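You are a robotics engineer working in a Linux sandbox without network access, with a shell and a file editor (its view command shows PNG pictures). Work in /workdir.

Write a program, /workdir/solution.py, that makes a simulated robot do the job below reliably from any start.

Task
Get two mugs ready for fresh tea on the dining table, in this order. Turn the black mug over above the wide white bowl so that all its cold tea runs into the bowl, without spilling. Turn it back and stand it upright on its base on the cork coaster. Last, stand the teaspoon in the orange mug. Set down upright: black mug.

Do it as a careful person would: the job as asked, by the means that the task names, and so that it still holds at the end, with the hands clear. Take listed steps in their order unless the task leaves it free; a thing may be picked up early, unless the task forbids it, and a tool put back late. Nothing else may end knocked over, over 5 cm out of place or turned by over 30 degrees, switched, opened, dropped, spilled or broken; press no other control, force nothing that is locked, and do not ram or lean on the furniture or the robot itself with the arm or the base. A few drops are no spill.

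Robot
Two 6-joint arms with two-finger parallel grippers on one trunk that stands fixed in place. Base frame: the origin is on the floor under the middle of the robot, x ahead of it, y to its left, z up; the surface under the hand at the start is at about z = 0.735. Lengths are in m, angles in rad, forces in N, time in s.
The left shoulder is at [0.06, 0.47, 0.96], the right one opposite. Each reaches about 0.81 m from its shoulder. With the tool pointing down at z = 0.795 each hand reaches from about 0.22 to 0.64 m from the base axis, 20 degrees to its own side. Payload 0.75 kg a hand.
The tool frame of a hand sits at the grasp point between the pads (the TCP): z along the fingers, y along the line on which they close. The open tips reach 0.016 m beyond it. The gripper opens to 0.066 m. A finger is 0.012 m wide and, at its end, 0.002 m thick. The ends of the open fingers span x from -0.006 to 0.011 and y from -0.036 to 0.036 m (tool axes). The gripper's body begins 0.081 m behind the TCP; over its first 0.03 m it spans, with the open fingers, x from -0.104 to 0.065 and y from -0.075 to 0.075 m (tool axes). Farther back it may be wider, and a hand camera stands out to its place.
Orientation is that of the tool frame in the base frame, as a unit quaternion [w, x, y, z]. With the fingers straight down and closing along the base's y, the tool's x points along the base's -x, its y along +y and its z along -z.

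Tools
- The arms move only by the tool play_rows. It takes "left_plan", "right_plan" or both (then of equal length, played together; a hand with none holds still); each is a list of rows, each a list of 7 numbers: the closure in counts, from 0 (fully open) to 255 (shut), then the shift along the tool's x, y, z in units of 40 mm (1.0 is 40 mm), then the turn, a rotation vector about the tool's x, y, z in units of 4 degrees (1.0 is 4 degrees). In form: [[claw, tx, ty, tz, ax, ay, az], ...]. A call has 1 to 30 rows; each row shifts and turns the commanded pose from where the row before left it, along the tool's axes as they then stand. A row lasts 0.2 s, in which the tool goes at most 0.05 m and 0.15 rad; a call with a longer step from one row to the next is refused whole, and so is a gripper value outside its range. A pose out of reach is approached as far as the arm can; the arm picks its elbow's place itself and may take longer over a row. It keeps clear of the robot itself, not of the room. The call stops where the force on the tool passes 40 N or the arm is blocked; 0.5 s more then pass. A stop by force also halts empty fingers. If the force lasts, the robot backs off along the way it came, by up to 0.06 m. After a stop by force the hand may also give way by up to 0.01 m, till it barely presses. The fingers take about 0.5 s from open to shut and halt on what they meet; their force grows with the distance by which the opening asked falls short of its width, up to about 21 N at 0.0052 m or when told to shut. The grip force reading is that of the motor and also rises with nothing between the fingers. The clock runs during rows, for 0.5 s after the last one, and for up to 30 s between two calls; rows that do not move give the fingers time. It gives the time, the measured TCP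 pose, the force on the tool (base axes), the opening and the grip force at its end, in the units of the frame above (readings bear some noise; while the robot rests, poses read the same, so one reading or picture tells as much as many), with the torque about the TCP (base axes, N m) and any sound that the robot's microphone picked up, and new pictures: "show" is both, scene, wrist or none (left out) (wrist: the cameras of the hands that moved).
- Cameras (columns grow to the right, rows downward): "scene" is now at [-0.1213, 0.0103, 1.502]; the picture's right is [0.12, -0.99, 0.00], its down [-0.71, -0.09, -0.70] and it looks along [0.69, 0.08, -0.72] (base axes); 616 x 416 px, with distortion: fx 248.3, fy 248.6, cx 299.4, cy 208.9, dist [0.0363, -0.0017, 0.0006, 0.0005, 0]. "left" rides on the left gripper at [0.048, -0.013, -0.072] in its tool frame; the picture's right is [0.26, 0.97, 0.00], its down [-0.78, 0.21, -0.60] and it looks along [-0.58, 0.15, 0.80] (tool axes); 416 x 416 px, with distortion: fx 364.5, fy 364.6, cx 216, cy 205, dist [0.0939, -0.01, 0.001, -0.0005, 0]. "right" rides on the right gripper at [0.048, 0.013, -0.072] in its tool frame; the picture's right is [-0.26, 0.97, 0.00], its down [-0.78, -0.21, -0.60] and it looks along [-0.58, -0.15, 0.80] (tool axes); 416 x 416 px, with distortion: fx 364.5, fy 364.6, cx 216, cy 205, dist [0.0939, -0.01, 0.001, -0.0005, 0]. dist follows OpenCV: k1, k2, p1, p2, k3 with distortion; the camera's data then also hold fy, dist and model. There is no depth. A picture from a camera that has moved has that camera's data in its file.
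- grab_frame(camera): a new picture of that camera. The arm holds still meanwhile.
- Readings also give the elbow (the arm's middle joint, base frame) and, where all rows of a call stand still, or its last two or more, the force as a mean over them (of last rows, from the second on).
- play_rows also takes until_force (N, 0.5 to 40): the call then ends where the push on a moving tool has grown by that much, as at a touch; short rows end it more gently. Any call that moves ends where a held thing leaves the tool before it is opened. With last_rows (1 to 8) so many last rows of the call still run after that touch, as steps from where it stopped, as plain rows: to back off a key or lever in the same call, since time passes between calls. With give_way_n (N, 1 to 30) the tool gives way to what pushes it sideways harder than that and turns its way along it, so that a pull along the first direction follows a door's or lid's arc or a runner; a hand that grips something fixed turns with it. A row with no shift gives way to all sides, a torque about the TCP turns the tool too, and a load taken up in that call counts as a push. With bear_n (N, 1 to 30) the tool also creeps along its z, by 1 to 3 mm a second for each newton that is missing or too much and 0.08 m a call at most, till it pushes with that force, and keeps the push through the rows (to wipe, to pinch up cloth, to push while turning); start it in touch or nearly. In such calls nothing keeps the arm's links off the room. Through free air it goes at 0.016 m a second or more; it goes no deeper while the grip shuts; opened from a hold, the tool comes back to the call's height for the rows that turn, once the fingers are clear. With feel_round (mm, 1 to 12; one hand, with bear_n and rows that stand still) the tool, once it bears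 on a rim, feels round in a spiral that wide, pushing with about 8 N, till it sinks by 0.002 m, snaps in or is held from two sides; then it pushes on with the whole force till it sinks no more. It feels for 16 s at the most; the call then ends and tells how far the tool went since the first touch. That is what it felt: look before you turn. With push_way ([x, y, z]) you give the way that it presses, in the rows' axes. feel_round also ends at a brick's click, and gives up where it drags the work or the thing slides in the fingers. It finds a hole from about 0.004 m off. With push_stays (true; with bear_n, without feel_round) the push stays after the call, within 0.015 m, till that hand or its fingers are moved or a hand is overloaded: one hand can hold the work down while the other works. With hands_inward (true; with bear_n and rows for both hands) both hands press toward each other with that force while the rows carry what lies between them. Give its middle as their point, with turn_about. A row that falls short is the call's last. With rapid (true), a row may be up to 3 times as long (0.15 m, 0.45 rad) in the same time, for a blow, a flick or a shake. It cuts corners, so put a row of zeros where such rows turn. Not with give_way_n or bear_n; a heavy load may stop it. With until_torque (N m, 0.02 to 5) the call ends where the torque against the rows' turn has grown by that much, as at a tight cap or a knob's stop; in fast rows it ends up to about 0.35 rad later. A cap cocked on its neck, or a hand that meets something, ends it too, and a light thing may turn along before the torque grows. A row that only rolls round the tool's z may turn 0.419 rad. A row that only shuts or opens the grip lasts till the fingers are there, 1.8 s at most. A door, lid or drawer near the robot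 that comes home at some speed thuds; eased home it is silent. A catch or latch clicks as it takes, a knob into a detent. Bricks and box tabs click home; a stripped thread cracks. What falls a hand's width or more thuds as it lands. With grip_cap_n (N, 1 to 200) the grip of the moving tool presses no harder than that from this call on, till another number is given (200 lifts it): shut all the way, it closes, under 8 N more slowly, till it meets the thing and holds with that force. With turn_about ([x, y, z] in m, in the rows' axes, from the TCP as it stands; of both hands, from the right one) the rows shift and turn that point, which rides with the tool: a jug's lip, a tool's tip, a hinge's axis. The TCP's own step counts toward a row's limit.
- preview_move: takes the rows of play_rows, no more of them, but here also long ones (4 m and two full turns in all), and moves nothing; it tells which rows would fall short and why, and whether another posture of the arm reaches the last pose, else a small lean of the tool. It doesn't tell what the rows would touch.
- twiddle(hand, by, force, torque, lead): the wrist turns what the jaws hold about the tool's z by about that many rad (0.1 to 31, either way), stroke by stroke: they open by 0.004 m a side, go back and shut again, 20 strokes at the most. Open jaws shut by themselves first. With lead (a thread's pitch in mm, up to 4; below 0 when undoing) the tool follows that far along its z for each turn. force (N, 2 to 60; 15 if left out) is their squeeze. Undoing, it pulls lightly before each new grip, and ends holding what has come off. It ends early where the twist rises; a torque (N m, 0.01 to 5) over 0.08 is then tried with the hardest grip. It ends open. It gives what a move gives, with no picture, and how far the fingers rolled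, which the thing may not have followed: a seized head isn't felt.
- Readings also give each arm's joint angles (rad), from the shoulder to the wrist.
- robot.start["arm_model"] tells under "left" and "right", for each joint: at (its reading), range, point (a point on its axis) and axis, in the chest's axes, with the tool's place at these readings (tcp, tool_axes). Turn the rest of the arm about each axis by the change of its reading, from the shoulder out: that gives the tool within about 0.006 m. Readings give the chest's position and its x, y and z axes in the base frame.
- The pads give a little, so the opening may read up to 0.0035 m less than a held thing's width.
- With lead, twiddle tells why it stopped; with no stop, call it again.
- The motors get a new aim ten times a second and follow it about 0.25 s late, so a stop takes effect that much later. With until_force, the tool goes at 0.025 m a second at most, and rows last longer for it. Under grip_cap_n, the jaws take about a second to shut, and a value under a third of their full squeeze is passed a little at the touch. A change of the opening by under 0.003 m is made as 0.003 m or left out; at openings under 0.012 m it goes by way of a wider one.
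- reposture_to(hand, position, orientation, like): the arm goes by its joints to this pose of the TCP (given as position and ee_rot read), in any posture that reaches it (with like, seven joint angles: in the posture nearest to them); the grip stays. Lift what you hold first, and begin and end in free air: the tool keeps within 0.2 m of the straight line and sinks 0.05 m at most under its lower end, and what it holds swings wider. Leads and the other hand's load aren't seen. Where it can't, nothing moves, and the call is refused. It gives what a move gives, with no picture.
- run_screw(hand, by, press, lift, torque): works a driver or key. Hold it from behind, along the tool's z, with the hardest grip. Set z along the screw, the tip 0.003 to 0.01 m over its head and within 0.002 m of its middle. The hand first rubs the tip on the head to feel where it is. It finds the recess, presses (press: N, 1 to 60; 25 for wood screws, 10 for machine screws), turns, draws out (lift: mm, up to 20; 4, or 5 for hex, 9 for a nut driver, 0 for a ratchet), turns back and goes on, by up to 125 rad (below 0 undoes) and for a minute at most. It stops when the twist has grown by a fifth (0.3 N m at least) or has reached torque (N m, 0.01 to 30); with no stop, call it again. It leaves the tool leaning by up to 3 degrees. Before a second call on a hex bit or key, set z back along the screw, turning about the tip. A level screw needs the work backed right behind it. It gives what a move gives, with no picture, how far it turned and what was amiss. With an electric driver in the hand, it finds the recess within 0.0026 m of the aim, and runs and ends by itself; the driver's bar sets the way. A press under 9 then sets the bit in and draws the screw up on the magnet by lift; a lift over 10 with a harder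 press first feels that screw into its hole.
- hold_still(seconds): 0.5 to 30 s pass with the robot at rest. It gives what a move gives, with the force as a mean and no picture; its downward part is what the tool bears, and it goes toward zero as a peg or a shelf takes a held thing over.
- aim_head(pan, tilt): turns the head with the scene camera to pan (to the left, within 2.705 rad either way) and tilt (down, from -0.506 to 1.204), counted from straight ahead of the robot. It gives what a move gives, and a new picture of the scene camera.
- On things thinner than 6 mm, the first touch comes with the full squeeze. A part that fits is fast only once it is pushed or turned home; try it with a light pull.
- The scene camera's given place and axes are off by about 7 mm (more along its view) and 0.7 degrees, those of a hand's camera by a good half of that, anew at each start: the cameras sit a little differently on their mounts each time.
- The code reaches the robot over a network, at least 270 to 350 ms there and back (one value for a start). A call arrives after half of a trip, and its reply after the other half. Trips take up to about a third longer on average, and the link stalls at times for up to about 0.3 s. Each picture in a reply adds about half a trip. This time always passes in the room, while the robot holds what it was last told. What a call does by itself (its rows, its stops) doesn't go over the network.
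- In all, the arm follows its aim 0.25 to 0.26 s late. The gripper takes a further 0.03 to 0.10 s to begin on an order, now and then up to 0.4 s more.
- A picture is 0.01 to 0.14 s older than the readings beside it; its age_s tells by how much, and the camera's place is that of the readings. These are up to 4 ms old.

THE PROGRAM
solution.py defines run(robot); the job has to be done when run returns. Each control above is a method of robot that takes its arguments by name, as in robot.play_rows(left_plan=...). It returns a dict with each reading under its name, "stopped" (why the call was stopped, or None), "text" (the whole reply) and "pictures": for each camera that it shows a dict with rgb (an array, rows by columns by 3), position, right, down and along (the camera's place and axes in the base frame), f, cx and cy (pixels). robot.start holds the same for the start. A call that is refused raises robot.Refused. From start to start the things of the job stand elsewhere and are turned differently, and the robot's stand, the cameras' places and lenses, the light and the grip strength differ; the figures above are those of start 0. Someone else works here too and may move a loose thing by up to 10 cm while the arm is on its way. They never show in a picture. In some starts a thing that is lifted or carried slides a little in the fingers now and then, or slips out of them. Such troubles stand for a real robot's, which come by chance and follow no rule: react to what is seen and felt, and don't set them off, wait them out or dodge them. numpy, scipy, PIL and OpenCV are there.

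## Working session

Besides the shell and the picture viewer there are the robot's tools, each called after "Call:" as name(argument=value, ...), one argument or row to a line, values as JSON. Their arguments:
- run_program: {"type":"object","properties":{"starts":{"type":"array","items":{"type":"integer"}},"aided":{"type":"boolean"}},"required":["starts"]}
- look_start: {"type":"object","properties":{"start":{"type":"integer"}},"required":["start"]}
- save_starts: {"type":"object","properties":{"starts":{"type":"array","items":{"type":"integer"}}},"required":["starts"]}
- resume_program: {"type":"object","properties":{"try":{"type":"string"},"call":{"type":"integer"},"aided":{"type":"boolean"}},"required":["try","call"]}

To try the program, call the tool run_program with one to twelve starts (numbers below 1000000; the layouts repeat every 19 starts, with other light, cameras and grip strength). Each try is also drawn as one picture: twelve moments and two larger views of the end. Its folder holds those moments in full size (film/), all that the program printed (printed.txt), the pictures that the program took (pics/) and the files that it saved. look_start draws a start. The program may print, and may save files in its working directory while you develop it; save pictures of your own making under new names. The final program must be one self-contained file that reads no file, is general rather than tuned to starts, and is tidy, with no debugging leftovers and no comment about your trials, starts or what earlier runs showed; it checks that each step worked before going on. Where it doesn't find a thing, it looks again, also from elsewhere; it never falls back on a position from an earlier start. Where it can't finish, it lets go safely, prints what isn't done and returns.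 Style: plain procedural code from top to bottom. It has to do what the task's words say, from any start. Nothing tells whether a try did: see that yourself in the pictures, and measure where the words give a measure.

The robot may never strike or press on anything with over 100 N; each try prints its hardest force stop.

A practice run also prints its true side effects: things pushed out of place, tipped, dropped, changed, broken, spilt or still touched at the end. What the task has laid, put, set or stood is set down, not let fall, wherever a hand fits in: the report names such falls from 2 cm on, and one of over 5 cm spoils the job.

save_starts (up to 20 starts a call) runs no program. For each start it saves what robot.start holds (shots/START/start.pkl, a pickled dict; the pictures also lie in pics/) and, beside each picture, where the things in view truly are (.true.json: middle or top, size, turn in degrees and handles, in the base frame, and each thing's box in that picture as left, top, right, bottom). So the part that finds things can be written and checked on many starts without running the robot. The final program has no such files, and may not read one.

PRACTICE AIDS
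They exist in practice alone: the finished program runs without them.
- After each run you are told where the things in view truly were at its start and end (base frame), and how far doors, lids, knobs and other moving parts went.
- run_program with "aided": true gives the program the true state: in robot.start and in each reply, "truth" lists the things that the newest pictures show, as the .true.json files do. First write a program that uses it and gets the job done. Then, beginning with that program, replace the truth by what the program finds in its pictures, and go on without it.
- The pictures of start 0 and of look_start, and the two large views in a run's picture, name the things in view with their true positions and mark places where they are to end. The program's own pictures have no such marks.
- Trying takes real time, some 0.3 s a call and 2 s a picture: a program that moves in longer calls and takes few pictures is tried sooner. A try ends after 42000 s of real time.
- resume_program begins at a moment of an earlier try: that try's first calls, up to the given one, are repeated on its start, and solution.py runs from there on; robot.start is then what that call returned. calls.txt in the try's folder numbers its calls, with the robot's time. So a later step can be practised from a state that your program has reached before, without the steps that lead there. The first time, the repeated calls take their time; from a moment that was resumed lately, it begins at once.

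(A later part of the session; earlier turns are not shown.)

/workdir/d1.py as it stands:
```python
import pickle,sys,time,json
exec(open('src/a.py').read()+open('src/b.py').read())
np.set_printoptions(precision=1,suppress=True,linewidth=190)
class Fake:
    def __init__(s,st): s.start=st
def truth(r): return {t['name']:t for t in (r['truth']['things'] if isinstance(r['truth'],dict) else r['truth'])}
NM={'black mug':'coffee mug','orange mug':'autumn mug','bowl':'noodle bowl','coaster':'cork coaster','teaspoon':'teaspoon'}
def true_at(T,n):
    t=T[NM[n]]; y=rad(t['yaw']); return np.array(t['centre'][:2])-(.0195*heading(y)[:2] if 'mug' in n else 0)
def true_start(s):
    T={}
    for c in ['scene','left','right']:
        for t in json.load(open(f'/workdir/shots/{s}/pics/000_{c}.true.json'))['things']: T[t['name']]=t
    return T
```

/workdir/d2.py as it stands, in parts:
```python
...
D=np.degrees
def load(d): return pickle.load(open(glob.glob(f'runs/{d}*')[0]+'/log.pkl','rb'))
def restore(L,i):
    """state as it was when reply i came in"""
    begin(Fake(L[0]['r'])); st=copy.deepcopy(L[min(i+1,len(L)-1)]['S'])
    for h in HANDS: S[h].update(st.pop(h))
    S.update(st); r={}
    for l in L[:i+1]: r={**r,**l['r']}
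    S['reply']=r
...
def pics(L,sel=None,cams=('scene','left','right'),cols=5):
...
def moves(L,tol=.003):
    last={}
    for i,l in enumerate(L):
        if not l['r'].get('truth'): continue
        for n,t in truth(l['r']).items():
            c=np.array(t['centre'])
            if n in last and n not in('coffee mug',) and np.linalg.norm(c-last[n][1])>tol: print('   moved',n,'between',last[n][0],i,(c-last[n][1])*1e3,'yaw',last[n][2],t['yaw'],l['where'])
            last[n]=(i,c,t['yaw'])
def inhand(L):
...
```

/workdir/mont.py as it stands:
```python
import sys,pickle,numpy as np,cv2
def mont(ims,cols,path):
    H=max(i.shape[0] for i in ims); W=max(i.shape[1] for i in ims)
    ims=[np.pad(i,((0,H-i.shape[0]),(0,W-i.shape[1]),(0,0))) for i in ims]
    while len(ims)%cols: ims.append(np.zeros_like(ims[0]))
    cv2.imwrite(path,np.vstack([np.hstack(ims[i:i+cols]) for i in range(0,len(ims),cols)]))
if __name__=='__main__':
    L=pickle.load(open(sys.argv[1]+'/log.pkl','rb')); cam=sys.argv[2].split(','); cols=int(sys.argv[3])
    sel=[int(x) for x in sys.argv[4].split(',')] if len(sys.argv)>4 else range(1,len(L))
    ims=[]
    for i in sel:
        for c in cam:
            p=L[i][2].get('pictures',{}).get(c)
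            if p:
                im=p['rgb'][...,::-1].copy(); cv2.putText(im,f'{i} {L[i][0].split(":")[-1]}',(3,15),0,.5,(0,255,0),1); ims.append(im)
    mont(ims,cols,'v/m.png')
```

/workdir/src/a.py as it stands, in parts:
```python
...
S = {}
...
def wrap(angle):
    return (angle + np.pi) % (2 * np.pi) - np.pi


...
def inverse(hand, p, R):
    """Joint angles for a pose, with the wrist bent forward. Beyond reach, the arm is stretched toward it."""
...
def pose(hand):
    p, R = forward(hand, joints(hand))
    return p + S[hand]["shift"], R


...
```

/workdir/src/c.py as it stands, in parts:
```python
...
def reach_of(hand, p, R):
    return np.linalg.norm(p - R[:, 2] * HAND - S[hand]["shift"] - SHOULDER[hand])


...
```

```bash
cd /workdir; cat > t20.py <<'E'
exec(open('d2.py').read())
L=load('009_start0')
T=truth(L[0]['r'])
print('true orange',true_at(T,'orange mug')*1e3)
for i in range(66,85): print(i,L[i]['S']['things']['orange mug']['at']*1e3,round(L[i]['S']['things']['orange mug']['score'],2), [ (np.array(t['centre'])*1e3) for n,t in (truth(L[i]['r']).items() if L[i]['r'].get('truth') else []) if n=='autumn mug'])
pics(L,[68,71,72,75,76,79,80],cols=4)
E
python t20.py
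```

```text
true orange [ 489.3 -202.4]
66 [ 491. -196.  735.] 0.84 [array([ 508., -197.,  788.])]
67 [ 491. -196.  735.] 0.84 [array([ 508., -197.,  788.])]
68 [ 491. -196.  735.] 0.84 [array([ 508., -197.,  788.])]
69 [ 491. -196.  735.] 0.84 [array([ 508., -197.,  788.])]
70 [ 491. -196.  735.] 0.84 [array([ 508., -197.,  788.])]
71 [ 491. -196.  735.] 0.84 [array([ 508., -197.,  788.])]
72 [ 491. -196.  735.] 0.84 [array([ 508., -197.,  788.])]
73 [ 437. -176.  735.] 0.62 [array([ 508., -197.,  788.])]
74 [ 437. -176.  735.] 0.62 [array([ 508., -197.,  788.])]
75 [ 437. -176.  735.] 0.62 [array([ 508., -197.,  788.])]
76 [ 437. -176.  735.] 0.62 [array([ 508., -197.,  788.])]
77 [ 487. -194.  735.] 0.68 [array([ 508., -197.,  788.])]
78 [ 487. -194.  735.] 0.68 [array([ 508., -197.,  788.])]
79 [ 487. -194.  735.] 0.68 [array([ 508., -197.,  788.])]
80 [ 487. -194.  735.] 0.68 [array([ 508., -197.,  788.])]
81 [ 437. -176.  735.] 0.62 [array([ 508., -197.,  788.])]
82 [ 437. -176.  735.] 0.62 [array([ 508., -197.,  788.])]
83 [ 437. -176.  735.] 0.62 [array([ 508., -197.,  788.])]
84 [ 437. -176.  735.] 0.62 [array([ 508., -197.,  788.])]
```

View /workdir/v/m.png

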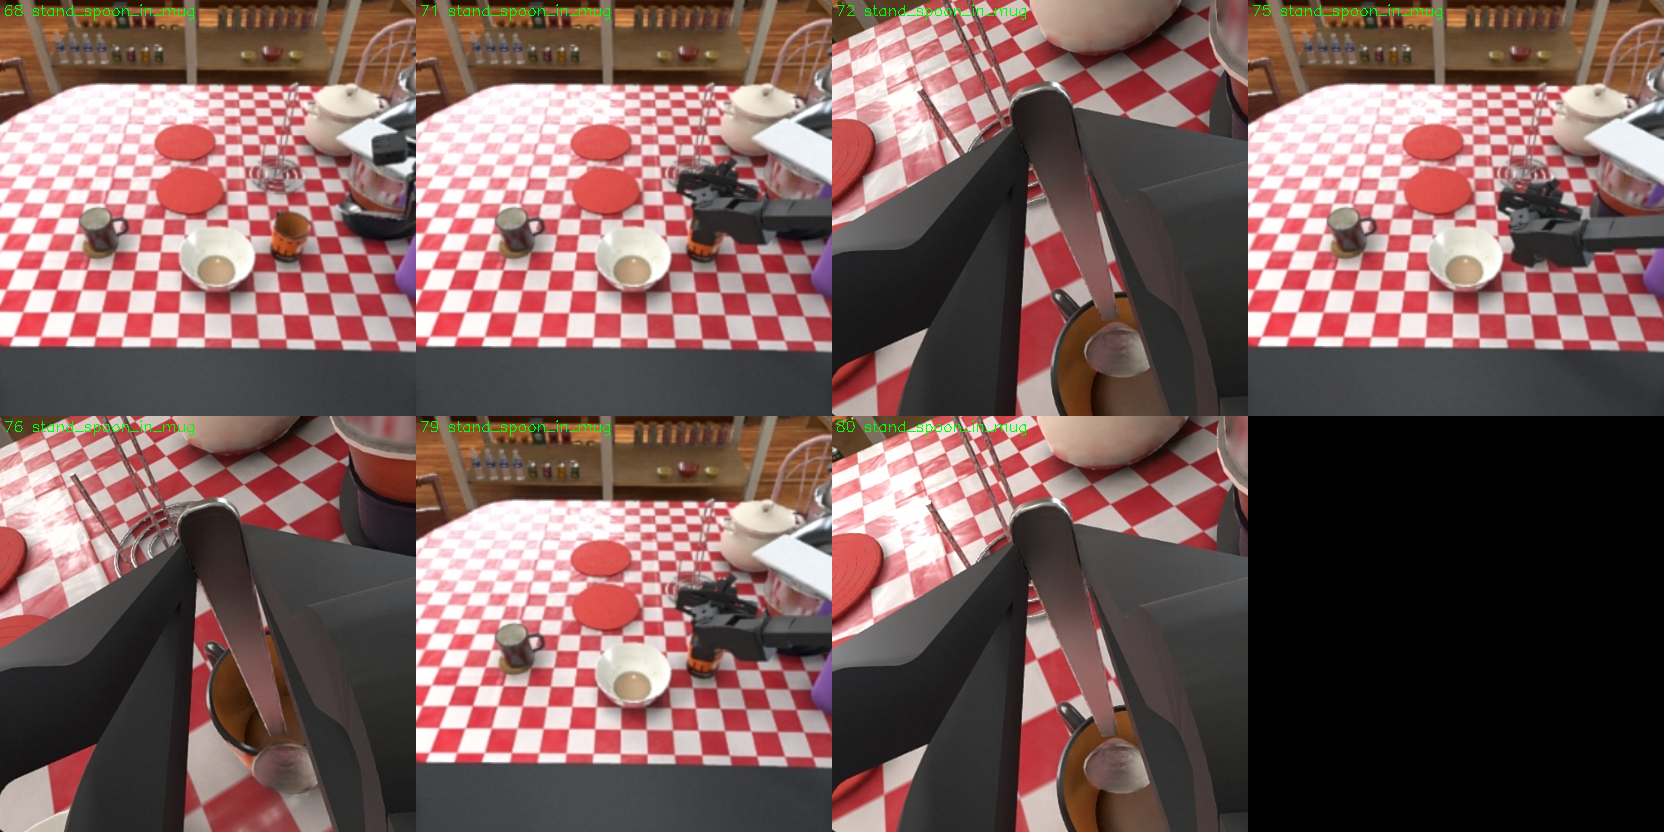

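```bash
cd /workdir; cat > t21.py <<'E'
exec(open('d2.py').read())
L=load(sys.argv[1])
for i in range(int(sys.argv[2]),int(sys.argv[3])):
    restore(L,i); r=S['reply']; h='left'
    q=np.delete(np.array(r['left_joint angles']),2)
    qa=inverse(h,*S[h]['aim'])
    t=truth(L[i]['r']).get('coffee mug',{})
    print(i,'q',D(q),'aim-q',D(wrap(qa-q)),'reach',round(reach_of(h,*pose(h)),3),'T',np.array(r['left_wrist_torque']),t.get('tilt'),t.get('foot_top_z'))
print(L[int(sys.argv[3])-1]['r']['text'][:900])
E
python t21.py 009_start2 23 35; python t21.py 009_start1 18 33 | head -16
```

```text
23 q [ 42.9  45.4  47.   10.4  63.4 154.1] aim-q [ 0.3 -0.1 -0.2 -0.5 -0.3  0.7] reach 0.577 T [-0.2 -0.3  0. ] 3 [0.85, 0.95]
24 q [ 42.9  45.4  47.   10.4  63.4 154.1] aim-q [ 0.3 -0.1 -0.2 -0.5 -0.3  0.7] reach 0.577 T [-0.2 -0.3  0. ] 3 [0.85, 0.95]
25 q [ 41.7  49.1  47.   27.5  41.7 111.5] aim-q [-0.2 -0.2  0.4  0.3 -0.7 -0.2] reach 0.577 T [ 0.3  0.  -0.1] 30 [0.823, 0.962]
26 q [40.9 53.3 48.3 56.5 27.3 59.8] aim-q [-0.1 -0.2  0.6  0.8 -0.7 -0.9] reach 0.575 T [ 0.2  0.1 -0.3] 54 [0.802, 0.966]
27 q [ 42.1  56.8  53.8 107.9  25.2 -27.1] aim-q [ 0.1 -2.7  0.7  1.1  0.2 -1.7] reach 0.565 T [0.3 0.1 0.3] 81 [0.806, 0.956]
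28 q [  43.5   57.3   69.9  148.5   48.4 -101.8] aim-q [ 0.  -0.1  0.1 -0.   0.4 -0.6] reach 0.528 T [0.4 0.3 0.1] 109 [0.829, 0.963]
29 q [  45.4   63.3   67.3  159.4   72.5 -138.4] aim-q [ 0.1  0.  -0.6  0.1  0.7 -0.8] reach 0.535 T [ 0.3  0.3 -0. ] 139 [0.898, 1.027]
30 q [  47.    70.7   57.5  165.3   84.4 -160.5] aim-q [ 0.2  0.9 -0.6  0.6  2.3 -2.7] reach 0.557 T [ 0.3  0.3 -0. ] 157 [0.927, 1.061]
31 q [  47.    70.7   57.6  165.3   84.5 -160.5] aim-q [ 0.2  0.9 -0.7  0.6  2.2 -2.7] reach 0.557 T [ 0.3  0.3 -0. ] 157 [0.925, 1.06]
32 q [ 43.3  57.5  67.6 143.   46.6 -96.3] aim-q [ 0.1 -3.3  1.   3.2  2.  -4.8] reach 0.534 T [-0.2  0.1 -0.1] 107 [0.83, 0.962]
33 q [40.8 56.4 39.8 50.  36.5 66. ] aim-q [ 0.3 -7.   6.4  4.3 -4.7 -5.6] reach 0.587 T [-0.1 -0.1  0.2] 52 [0.807, 0.969]
34 q [40.8 56.5 41.3 48.9 36.1 68.6] aim-q [ 0.3 -7.1  4.9  5.4 -4.3 -8.2] reach 0.585 T [ 0.2  0.1 -0.2] 50 [0.796, 0.956]
t: 70.7
left_position: [0.5542, -0.0738, 0.9371]
left_ee_rot: [-0.085, -0.407, 0.762, -0.496]
left_ft_force: [-15.4, 12.7, -1.9]
left_wrist_torque: [0.24, 0.1, -0.25]
left_grip_width: 0.0056
left_grasp_force: 24.8
left_joint angles: [0.712, 0.986, 0.0, 0.721, 0.853, 0.63, 1.197]
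left_elbow: [0.2743, 0.2849, 1.076]
right_position: [0.2679, -0.4684, 1.1507]
right_ee_rot: [0.012, 0.011, 0.999, 0.043]
right_ft_force: [-0.2, 1.0, -0.5]
right_wrist_torque: [-0.03, 0.16, -0.04]
right_grip_width: 0.066
right_grasp_force: 0.0
right_joint angles: [-0.075, -0.464, 0.0, 1.714, 0.091, 1.873, -0.026]
right_elbow: [-0.0209, -0.464, 1.255]
left joints allow a turn about the tool's z of: [4.189, -1.745]
chest position: [-0.0001, 0.0, 0.9602]
chest axes: [[1.0, 0.0, -0.0001], [0.0, 1.0, 0.0], [0.0001, 0.0, 1.0]]
head pan, tilt: [-0.002, 0.869]
stops so far: 1, the hardest at 40 N
stopped in row 2 (left ha
18 q [ 42.8  43.8  48.9  18.9  69.4 138.3] aim-q [ 0.5 -0.4  0.6  0.3 -0.4  0.2] reach 0.574 T [-0.1 -0.4  0.1] 3 [0.856, 0.955]
19 q [ 42.8  45.2  46.8  19.   70.7 139.2] aim-q [ 0.3 -0.7  1.2  0.3 -1.   0.1] reach 0.577 T [-0.3 -0.3  0.1] 2 [0.854, 0.951]
20 q [ 42.8  45.2  46.8  19.   70.7 139.2] aim-q [ 0.3 -0.7  1.2  0.3 -1.   0.1] reach 0.577 T [-0.3 -0.3  0.1] 2 [0.854, 0.951]
21 q [41.  46.8 48.4 38.  53.9 97. ] aim-q [-0.2 -2.3  1.3  1.3 -1.2 -1.1] reach 0.575 T [ 0.4  0.2 -0.3] 28 [0.845, 0.99]
22 q [39.3 41.4 67.6 75.4 40.2 35.5] aim-q [-0.1 -2.8  0.3  0.7 -0.3 -0.5] reach 0.534 T [ 0.1  0.  -0.3] 54 [0.847, 0.993]
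23 q [ 39.1  38.7  85.6 115.7  47.7 -42.9] aim-q [-0.1 -2.6  0.6  0.6  0.6 -0.7] reach 0.483 T [0.5 0.  0.3] 82 [0.86, 0.967]
24 q [  39.3   44.    97.   138.2   71.6 -101. ] aim-q [ 0.2  0.2  0.5  0.4  0.7 -0.7] reach 0.445 T [0.6 0.2 0.1] 110 [0.828, 0.982]
25 q [  41.6   51.1   96.7  149.4   96.4 -136.7] aim-q [ 0.2  0.4 -0.4  0.1  1.2 -1.2] reach 0.446 T [0.6 0.3 0.1] 139 [0.871, 1.033]
26 q [  45.    57.7   84.4  158.3  107.  -157.8] aim-q [ 0.5  0.2 -0.1  0.5  0.9 -1. ] reach 0.487 T [ 0.6  0.3 -0. ] 160 [0.941, 1.069]
27 q [  45.1   57.8   84.2  158.3  107.  -157.8] aim-q [ 0.3  0.1  0.1  0.5  0.9 -1. ] reach 0.488 T [ 0.4  0.2 -0.1] 160 [0.942, 1.07]
28 q [ 39.8  42.8  98.  136.9  69.7 -99. ] aim-q [-0.3 -2.5 -0.4  0.   0.5 -0.4] reach 0.441 T [-0.4  0.  -0.1] 107 [0.825, 0.976]
29 q [39.  39.6 65.  71.6 43.6 39.5] aim-q [ 0.2 -0.1 -0.4 -0.  -0.1  0.5] reach 0.541 T [-0.  -0.1  0.4] 54 [0.878, 1.026]
30 q [ 42.7  46.1  43.6  18.8  74.  139.8] aim-q [ 0.4 -3.4  0.6 -0.1 -0.3  0.4] reach 0.582 T [-0.3 -0.3  0.1] 4 [0.861, 0.961]
31 q [ 42.7  46.1  43.6  18.8  74.  139.8] aim-q [ 0.4 -3.4  0.6 -0.1 -0.3  0.4] reach 0.582 T [-0.3 -0.3  0.1] 4 [0.862, 0.962]
32 q [ 10.   42.4  50.   23.6  72.3 126.2] aim-q [-0.  -0.1 -0.4 -0.4 -0.4  0.2] reach 0.572 T [ 0.1 -0.5  0.2] 6 [0.865, 0.971]
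t: 77.6
```

```bash
cd /workdir; cat > t22.py <<'E'
exec(open('d2.py').read())
import re
known=('t:','left_','right_','chest','head','left joints','right joints','stops so far')
for d in sys.argv[1:]:
  L=load(d)
  for i,l in enumerate(L):
    ex=[x for x in l['r'].get('text','').split('\n') if x and not x.startswith(known) and 'camera' not in x and 'picture' not in x]
    if ex: print(d,i,l['where'].split('>')[0],' | '.join(ex)[:400])
E
python t22.py 009_start2 009_start1 009_start0 009_start3; python - <<'E'
exec(open('/workdir/d2.py').read())
L=load('009_start2'); print(L[33]['r'].keys()); print(L[30]['r']['text'])
E
```

```text
009_start2 2 survey taken
009_start2 6 pick_up_mug taken
009_start2 7 pick_up_mug taken
009_start2 9 pick_up_mug taken
009_start2 10 pick_up_mug taken
009_start2 13 pick_up_mug taken
009_start2 14 pick_up_mug taken
009_start2 20 pour taken
009_start2 24 pour taken
009_start2 34 pour stopped in row 2 (left hand): the force on the tool passed its limit at 40 N (the readings are from after the stop); the commanded pose is now the measured one
009_start1 2 survey taken
009_start1 6 pick_up_mug taken
009_start1 7 pick_up_mug taken
009_start1 9 pick_up_mug taken
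009_start1 10 pick_up_mug taken
009_start1 16 pour taken
009_start1 20 pour taken
009_start1 31 stand_mug_on_coaster taken
009_start1 34 stand_mug_on_coaster taken
009_start1 49 pick_up_spoon taken
009_start1 51 pick_up_spoon taken
009_start1 53 pick_up_spoon taken
009_start1 54 pick_up_spoon taken
009_start1 56 pick_up_spoon taken
009_start1 57 pick_up_spoon taken
009_start1 60 pick_up_spoon taken
009_start1 62 pick_up_spoon taken
009_start1 63 pick_up_spoon taken
009_start1 65 pick_up_spoon taken
009_start1 66 pick_up_spoon taken
009_start1 75 stand_spoon_in_mug taken
009_start1 79 stand_spoon_in_mug taken
009_start1 80 stand_spoon_in_mug taken
009_start0 2 survey taken
009_start0 6 pick_up_mug taken
009_start0 7 pick_up_mug taken
009_start0 9 pick_up_mug taken
009_start0 10 pick_up_mug taken
009_start0 13 pick_up_mug taken
009_start0 14 pick_up_mug taken
009_start0 20 pour taken
009_start0 24 pour taken
009_start0 35 stand_mug_on_coaster taken
009_start0 38 stand_mug_on_coaster taken
009_start0 52 pick_up_spoon taken
009_start0 54 pick_up_spoon taken
009_start0 56 pick_up_spoon taken
009_start0 57 pick_up_spoon taken
009_start0 59 pick_up_spoon taken
009_start0 60 pick_up_spoon taken
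009_start0 68 stand_spoon_in_mug taken
009_start0 71 stand_spoon_in_mug taken
009_start0 72 stand_spoon_in_mug taken
009_start0 75 stand_spoon_in_mug taken
009_start0 76 stand_spoon_in_mug taken
009_start0 79 stand_spoon_in_mug taken
009_start0 80 stand_spoon_in_mug taken
009_start0 83 stand_spoon_in_mug taken
009_start0 84 stand_spoon_in_mug taken
009_start3 2 survey taken
009_start3 6 pick_up_mug taken
009_start3 7 pick_up_mug taken
009_start3 9 pick_up_mug taken
009_start3 10 pick_up_mug taken
009_start3 15 pour taken
009_start3 19 pour taken
009_start3 30 stand_mug_on_coaster taken
009_start3 33 stand_mug_on_coaster taken
009_start3 48 pick_up_spoon taken
009_start3 50 pick_up_spoon taken
009_start3 52 pick_up_spoon taken
009_start3 53 pick_up_spoon taken
009_start3 55 pick_up_spoon taken
009_start3 56 pick_up_spoon taken
009_start3 65 stand_spoon_in_mug stopped in row 8 (right hand): the held thing left the tool; the commanded pose is now the measured one
dict_keys(['stopped', 'text', 't', 'left_position', 'left_ee_rot', 'left_ft_force', 'left_wrist_torque', 'left_grip_width', 'left_grasp_force', 'left_joint angles', 'left_elbow', 'right_position', 'right_ee_rot', 'right_ft_force', 'right_wrist_torque', 'right_grip_width', 'right_grasp_force', 'right_joint angles', 'right_elbow', "left joints allow a turn about the tool's z of", 'chest position', 'chest axes', 'head pan, tilt', 'truth', 'pictures'])
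t: 59.0
left_position: [0.4818, -0.0566, 0.957]
left_ee_rot: [0.75, 0.207, 0.329, -0.535]
left_ft_force: [5.6, -4.8, 0.7]
left_wrist_torque: [0.32, 0.29, -0.01]
left_grip_width: 0.0059
left_grasp_force: 25.3
left_joint angles: [0.82, 1.234, 0.0, 1.004, 2.885, 1.473, -2.801]
left_elbow: [0.2672, 0.2491, 1.0029]
right_position: [0.2679, -0.4683, 1.1508]
right_ee_rot: [0.011, 0.012, 0.999, 0.043]
right_ft_force: [2.9, -0.3, 0.8]
right_wrist_torque: [-0.03, 0.05, -0.01]
right_grip_width: 0.066
right_grasp_force: 0.0
right_joint angles: [-0.075, -0.463, 0.0, 1.714, 0.091, 1.874, -0.026]
right_elbow: [-0.0199, -0.4641, 1.2549]
left joints allow a turn about the tool's z of: [0.175, -5.76]
chest position: [-0.0001, 0.0, 0.9602]
chest axes: [[1.0, 0.0, -0.0001], [0.0, 1.0, 0.0], [0.0001, 0.0, 1.0]]
head pan, tilt: [-0.002, 0.869]
```

```bash
cd /workdir; cat > t23.py <<'E'
exec(open('d2.py').read())
for d in sys.argv[1:]:
  L=load(d); T0=truth(L[0]['r']); print(d)
  inhand(L); moves(L)
  for n in NM:
    a=[l['S']['things'][n]['at'][:2] for l in L[1:] if n in l['S']['things']]
    print(n,'first err',(a[0]-true_at(T0,n))*1e3,'last',(a[-1])*1e3, 'true end', true_at({**T0,**truth(L[-1]['r'])},n)*1e3)
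E
python t23.py 009_start3 | cut -c1-200
```

```text
009_start3
    14 pick_up_mug centre [ 7.5 50.9 37.5] handle [52.  77.4 44.7] tilt 7 model 1.0 low 0.763
    15 pour centre [ 7.7 49.9 36.5] handle [51.8 76.5 44.6] tilt 7 model 1.0 low 0.763
    16 pour centre [ 8.1 50.3 38.5] handle [51.7 77.1 45.1] tilt 7 model 1.0 low 0.85
    17 pour centre [ 8.5 50.2 36. ] handle [51.9 76.8 43.9] tilt 7 model 1.0 low 0.848
    18 pour centre [ 7.4 50.7 37.2] handle [51.2 77.4 44.1] tilt 8 model 0.0 low 0.851
    19 pour centre [ 7.3 51.7 37.2] handle [51.  78.4 44.1] tilt 8 model 0.0 low 0.851
    20 pour centre [ 9.9 50.9 36.9] handle [54.9 77.  44.1] tilt 33 model 27.0 low 0.83
    21 pour centre [13.9 49.6 35.3] handle [59.1 73.9 40.4] tilt 51 model 50.0 low 0.847
    22 pour centre [17.2 46.5 33.9] handle [63.4 69.4 38. ] tilt 78 model 84.0 low 0.823
    23 pour centre [17.5 43.3 33. ] handle [63.6 65.9 37.2] tilt 104 model 113.0 low 0.821
    24 pour centre [13.4 41.1 34.5] handle [60.8 63.4 38.4] tilt 132 model 143.0 low 0.863
    25 pour centre [14.5 40.1 34.7] handle [61.3 62.7 36.5] tilt 149 model 163.0 low 0.922
    26 pour centre [14.4 39.5 34.6] handle [61.3 62.  36.3] tilt 149 model 163.0 low 0.923
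    27 pour centre [20.4 41.9 33.6] handle [67.  63.5 32.8] tilt 100 model 111.0 low 0.819
    28 pour centre [19.9 48.1 34.1] handle [66.4 71.9 33.9] tilt 56 model 51.0 low 0.881
    29 pour centre [14.5 51.9 34. ] handle [60.8 75.5 34.4] tilt 16 model 0.0 low 0.865
    30 stand_mug_on_coaster centre [14.  51.7 32.7] handle [60.3 75.3 33.1] tilt 16 model 0.0 low 0.866
    31 stand_mug_on_coaster centre [11.5 51.  32.9] handle [58.  74.8 32.7] tilt 16 model 0.0 low 0.845
    32 stand_mug_on_coaster centre [12.3 50.7 33.5] handle [57.7 75.3 33.8] tilt 16 model 0.0 low 0.842
    33 stand_mug_on_coaster centre [12.3 50.7 33.5] handle [58.4 74.5 34.1] tilt 16 model 0.0 low 0.842
    34 stand_mug_on_coaster centre [11.7 51.4 32.7] handle [58.4 74.9 32.9] tilt 17 model 1.0 low 0.757
    35 stand_mug_on_coaster centre [11.7 51.4 32.7] handle [57.2 74.5 32.8] tilt 16 model 0.0 low 0.75
    36 stand_mug_on_coaster centre [11.2 51.2 33.1] handle [57.3 74.9 33.6] tilt 16 model 0.0 low 0.748
    37 stand_mug_on_coaster centre [11.5 50.9 33.2] handle [57.  75.4 33.4] tilt 16 model 0.0 low 0.745
    38 stand_mug_on_coaster centre [11.4 51.7 32.3] handle [57.5 75.4 32.7] tilt 16 model 0.0 low 0.742
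    39 stand_mug_on_coaster centre [11.9 51.2 33.1] handle [57.5 75.4 33.2] tilt 16 model 0.0 low 0.741
    40 stand_mug_on_coaster centre [12.1 50.8 32.7] handle [56.9 74.6 32.6] tilt 16 model 0.0 low 0.737
    41 stand_mug_on_coaster centre [11.3 50.1 33.5] handle [57.3 74.4 33.1] tilt 16 model 0.0 low 0.736
    42 stand_mug_on_coaster centre [11.3 51.1 32.9] handle [58.3 74.4 33.1] tilt 17 model 0.0 low 0.736
    43 stand_mug_on_coaster centre [12.7 51.1 32. ] handle [59.9 74.  32. ] tilt 17 model 0.0 low 0.736
    44 stand_mug_on_coaster centre [18.8 32.6 40.9] handle [69.2 36.8 52.5] tilt 6 model 0.0 low 0.739
   moved oilcloth clip between 50 51 [  51. -313.    0.] yaw 90.0 90.0 pick_up_spoon>go_straight>follow>play
   moved teaspoon between 63 64 [ 1. -2. 51.] yaw -51.0 -52.0 pick_up_spoon>go_straight>follow>play
   moved teaspoon between 64 65 [  6. -90. -54.] yaw -52.0 -127.0 stand_spoon_in_mug>rise>go_straight>follow>play
black mug first err [11.5 -2. ] last [546. 162.] true end [555.  150.4]
orange mug first err [10.9 -3.1] last [ 540. -210.] true end [ 529.1 -206.9]
bowl first err [ 6. -1.] last [485. -23.] true end [479. -22.]
coaster first err [11. -1.] last [546. 162.] true end [537. 163.]
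teaspoon first err [14.  2.] last [ 374. -288.] true end [ 366. -381.]
```

```bash
cd /workdir; cat runs/009_start3/calls.txt | sed -n 1,40p | cut -c1-100; cat mont.py; cat e5.py | head -30
```

```text
1 4.1 s play_rows
2 4.4 s grab_frame
3 7.5 s play_rows
4 9.0 s aim_head
5 16.9 s play_rows
6 17.2 s grab_frame
7 17.8 s grab_frame
8 19.7 s play_rows
9 20.1 s grab_frame
10 20.7 s grab_frame
11 22.4 s play_rows
12 24.4 s play_rows
13 26.0 s play_rows
14 27.8 s play_rows
15 28.2 s grab_frame
16 30.6 s play_rows
17 33.2 s play_rows
18 34.3 s play_rows
19 34.8 s grab_frame
20 37.7 s play_rows
21 41.4 s play_rows
22 45.0 s play_rows
23 48.8 s play_rows
24 51.2 s play_rows
25 53.3 s play_rows
26 55.7 s hold_still
27 59.4 s play_rows
28 64.3 s play_rows
29 68.0 s play_rows
30 68.3 s grab_frame
31 71.3 s play_rows
32 72.4 s play_rows
33 72.8 s grab_frame
34 75.2 s play_rows
35 76.3 s play_rows
36 77.3 s play_rows
37 78.3 s play_rows
38 79.4 s play_rows
39 80.5 s play_rows
40 81.5 s play_rows
import sys,pickle,numpy as np,cv2
def mont(ims,cols,path):
    H=max(i.shape[0] for i in ims); W=max(i.shape[1] for i in ims)
    ims=[np.pad(i,((0,H-i.shape[0]),(0,W-i.shape[1]),(0,0))) for i in ims]
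    while len(ims)%cols: ims.append(np.zeros_like(ims[0]))
    cv2.imwrite(path,np.vstack([np.hstack(ims[i:i+cols]) for i in range(0,len(ims),cols)]))
if __name__=='__main__':
    L=pickle.load(open(sys.argv[1]+'/log.pkl','rb')); cam=sys.argv[2].split(','); cols=int(sys.argv[3])
    sel=[int(x) for x in sys.argv[4].split(',')] if len(sys.argv)>4 else range(1,len(L))
    ims=[]
    for i in sel:
        for c in cam:
            p=L[i][2].get('pictures',{}).get(c)
            if p:
                im=p['rgb'][...,::-1].copy(); cv2.putText(im,f'{i} {L[i][0].split(":")[-1]}',(3,15),0,.5,(0,255,0),1); ims.append(im)
    mont(ims,cols,'v/m.png')
def run(robot):
    b=Bot(robot)
    try:
        init(b); T=truth(robot.start); D=np.radians
        b.cor={h:(np.zeros(3),np.eye(3)) for h in SG}
        joint_to(b,'right',[.27,-.45,1.15],toolR(0,np.pi/2)); joint_to(b,'left',[.27,.47,1.15],toolR(0,np.pi/2))
        b.call('aim_head',pan=0.0,tilt=.87)
        for p,az,th,roll,sg in (([.36,.15,1.0],0,100,0,1),([.36,.15,.95],-40,110,0,1),([.42,.15,.95],-80,90,90,1),([.42,.15,.95],-80,65,180,1),([.34,.12,.93],-120,65,180,1),([.55,.25,.93],-60,65,180,1),
              ([.48,.0,1.0],-75,45,180,1),([.48,.0,1.0],-75,15,180,1),([.48,.0,1.0],-75,15,240,1),([.48,.0,1.0],-75,15,180,1),([.42,.15,.95],-80,65,180,1),([.36,.15,.95],-40,110,0,1)):
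            joint_to(b,'left',p,toolR(D(az),D(th),D(roll)),sg,step=.13,show='wrist')
        joint_to(b,'left',[.27,.47,1.15],toolR(0,np.pi/2),step=.13)
        for p,az,th,roll,sg in (([.34,-.25,1.0],0,105,0,1),([.36,-.25,.93],0,120,0,1),([.36,-.25,.93],90,120,0,1),([.34,-.25,.93],160,120,0,1),([.36,-.25,.93],-80,120,0,1),
              ([.5,-.2,1.02],0,90,0,1),([.55,-.2,1.02],-5,60,0,1),([.55,-.2,1.0],-5,40,0,1),([.55,-.2,1.0],-5,40,-90,1),([.36,-.25,.93],0,120,0,1)):
            joint_to(b,'right',p,toolR(D(az),D(th),D(roll)),sg,step=.13,show='wrist')
    finally:
        b.save()
```

```bash
cd /workdir; cat > solution.py <<'E'
import pickle
def run(robot):
    out=[robot.start]
    out.append(robot.grab_frame(camera='left'))
    out.append(robot.grab_frame(camera='scene'))
    pickle.dump(out,open('log.pkl','wb'))
E
```

```text
(no output)
```

Call:
resume_program(
  try="009_start3",
  call=33,
  aided=true,
)

```text
start 3: the program ran to its end; ended at 74 s after 2 calls; force stops 0; side effects: mug is still touched; picture: runs/010_start3/film.png
truly, at the start (base frame, m): coffee mug middle [0.298, 0.166, 0.781], turned -134.0 degrees; noodle bowl middle [0.479, -0.022, 0.773], turned -172.0 degrees; cork coaster middle [0.536, 0.163, 0.738], turned -156.0 degrees; teaspoon middle [0.359, -0.289, 0.74], turned -51.0 degrees; autumn mug middle [0.525, -0.226, 0.788], turned -102.0 degrees; plastic box lid middle [0.625, -0.425, 0.988], turned 130.0 degrees; oilcloth clip middle [0.232, -0.38, 0.723], turned 90.0 degrees
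truly, at the end (base frame, m): coffee mug middle [0.545, 0.137, 0.906], turned -76.0 degrees; noodle bowl middle [0.479, -0.022, 0.773], turned -172.0 degrees; cork coaster middle [0.536, 0.163, 0.738], turned -156.0 degrees; teaspoon middle [0.359, -0.289, 0.74], turned -51.0 degrees; autumn mug middle [0.525, -0.226, 0.788], turned -102.0 degrees; round trivet middle [0.772, 0.061, 0.739], turned 90.0 degrees; plastic tub middle [0.445, -0.51, 0.805], turned 90.0 degrees; plastic box lid middle [0.625, -0.425, 0.988], turned 130.0 degrees; oilcloth clip middle [0.232, -0.38, 0.723], turned 90.0 degrees
```

Call:
resume_program(
  try="009_start3",
  call=15,
  aided=true,
)

```text
start 3: the program ran to its end; ended at 30 s after 2 calls; force stops 0; side effects: mug is still touched; picture: runs/011_start3/film.png
truly, at the start (base frame, m): coffee mug middle [0.298, 0.166, 0.781], turned -134.0 degrees; noodle bowl middle [0.479, -0.022, 0.773], turned -172.0 degrees; cork coaster middle [0.536, 0.163, 0.738], turned -156.0 degrees; teaspoon middle [0.359, -0.289, 0.74], turned -51.0 degrees; autumn mug middle [0.525, -0.226, 0.788], turned -102.0 degrees; plastic box lid middle [0.625, -0.425, 0.988], turned 130.0 degrees; oilcloth clip middle [0.232, -0.38, 0.723], turned 90.0 degrees
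truly, at the end (base frame, m): coffee mug middle [0.294, 0.166, 0.818], turned -135.0 degrees; noodle bowl middle [0.479, -0.022, 0.773], turned -172.0 degrees; cork coaster middle [0.536, 0.163, 0.738], turned -156.0 degrees; teaspoon middle [0.359, -0.289, 0.74], turned -51.0 degrees; autumn mug middle [0.525, -0.226, 0.788], turned -102.0 degrees; plastic tub middle [0.445, -0.51, 0.805], turned 90.0 degrees; plastic box lid middle [0.625, -0.425, 0.988], turned 130.0 degrees; oilcloth clip middle [0.232, -0.38, 0.723], turned 90.0 degrees
```

```bash
cd /workdir; python - <<'E'
exec(open('d2.py').read())
ims=[]
L9=load('009_start3')
ims.append(L9[9]['r']['pictures']['left']['rgb'][...,::-1])
for d in ('011','010'):
    L=load(d); ims.append(L[1]['pictures']['left']['rgb'][...,::-1]); ims.append(cv2.resize(L[2]['pictures']['scene']['rgb'][90:300,150:360,::-1],(416,416)))
mont(ims,5,'v/m.png')
E
```

```text
(no output)
```

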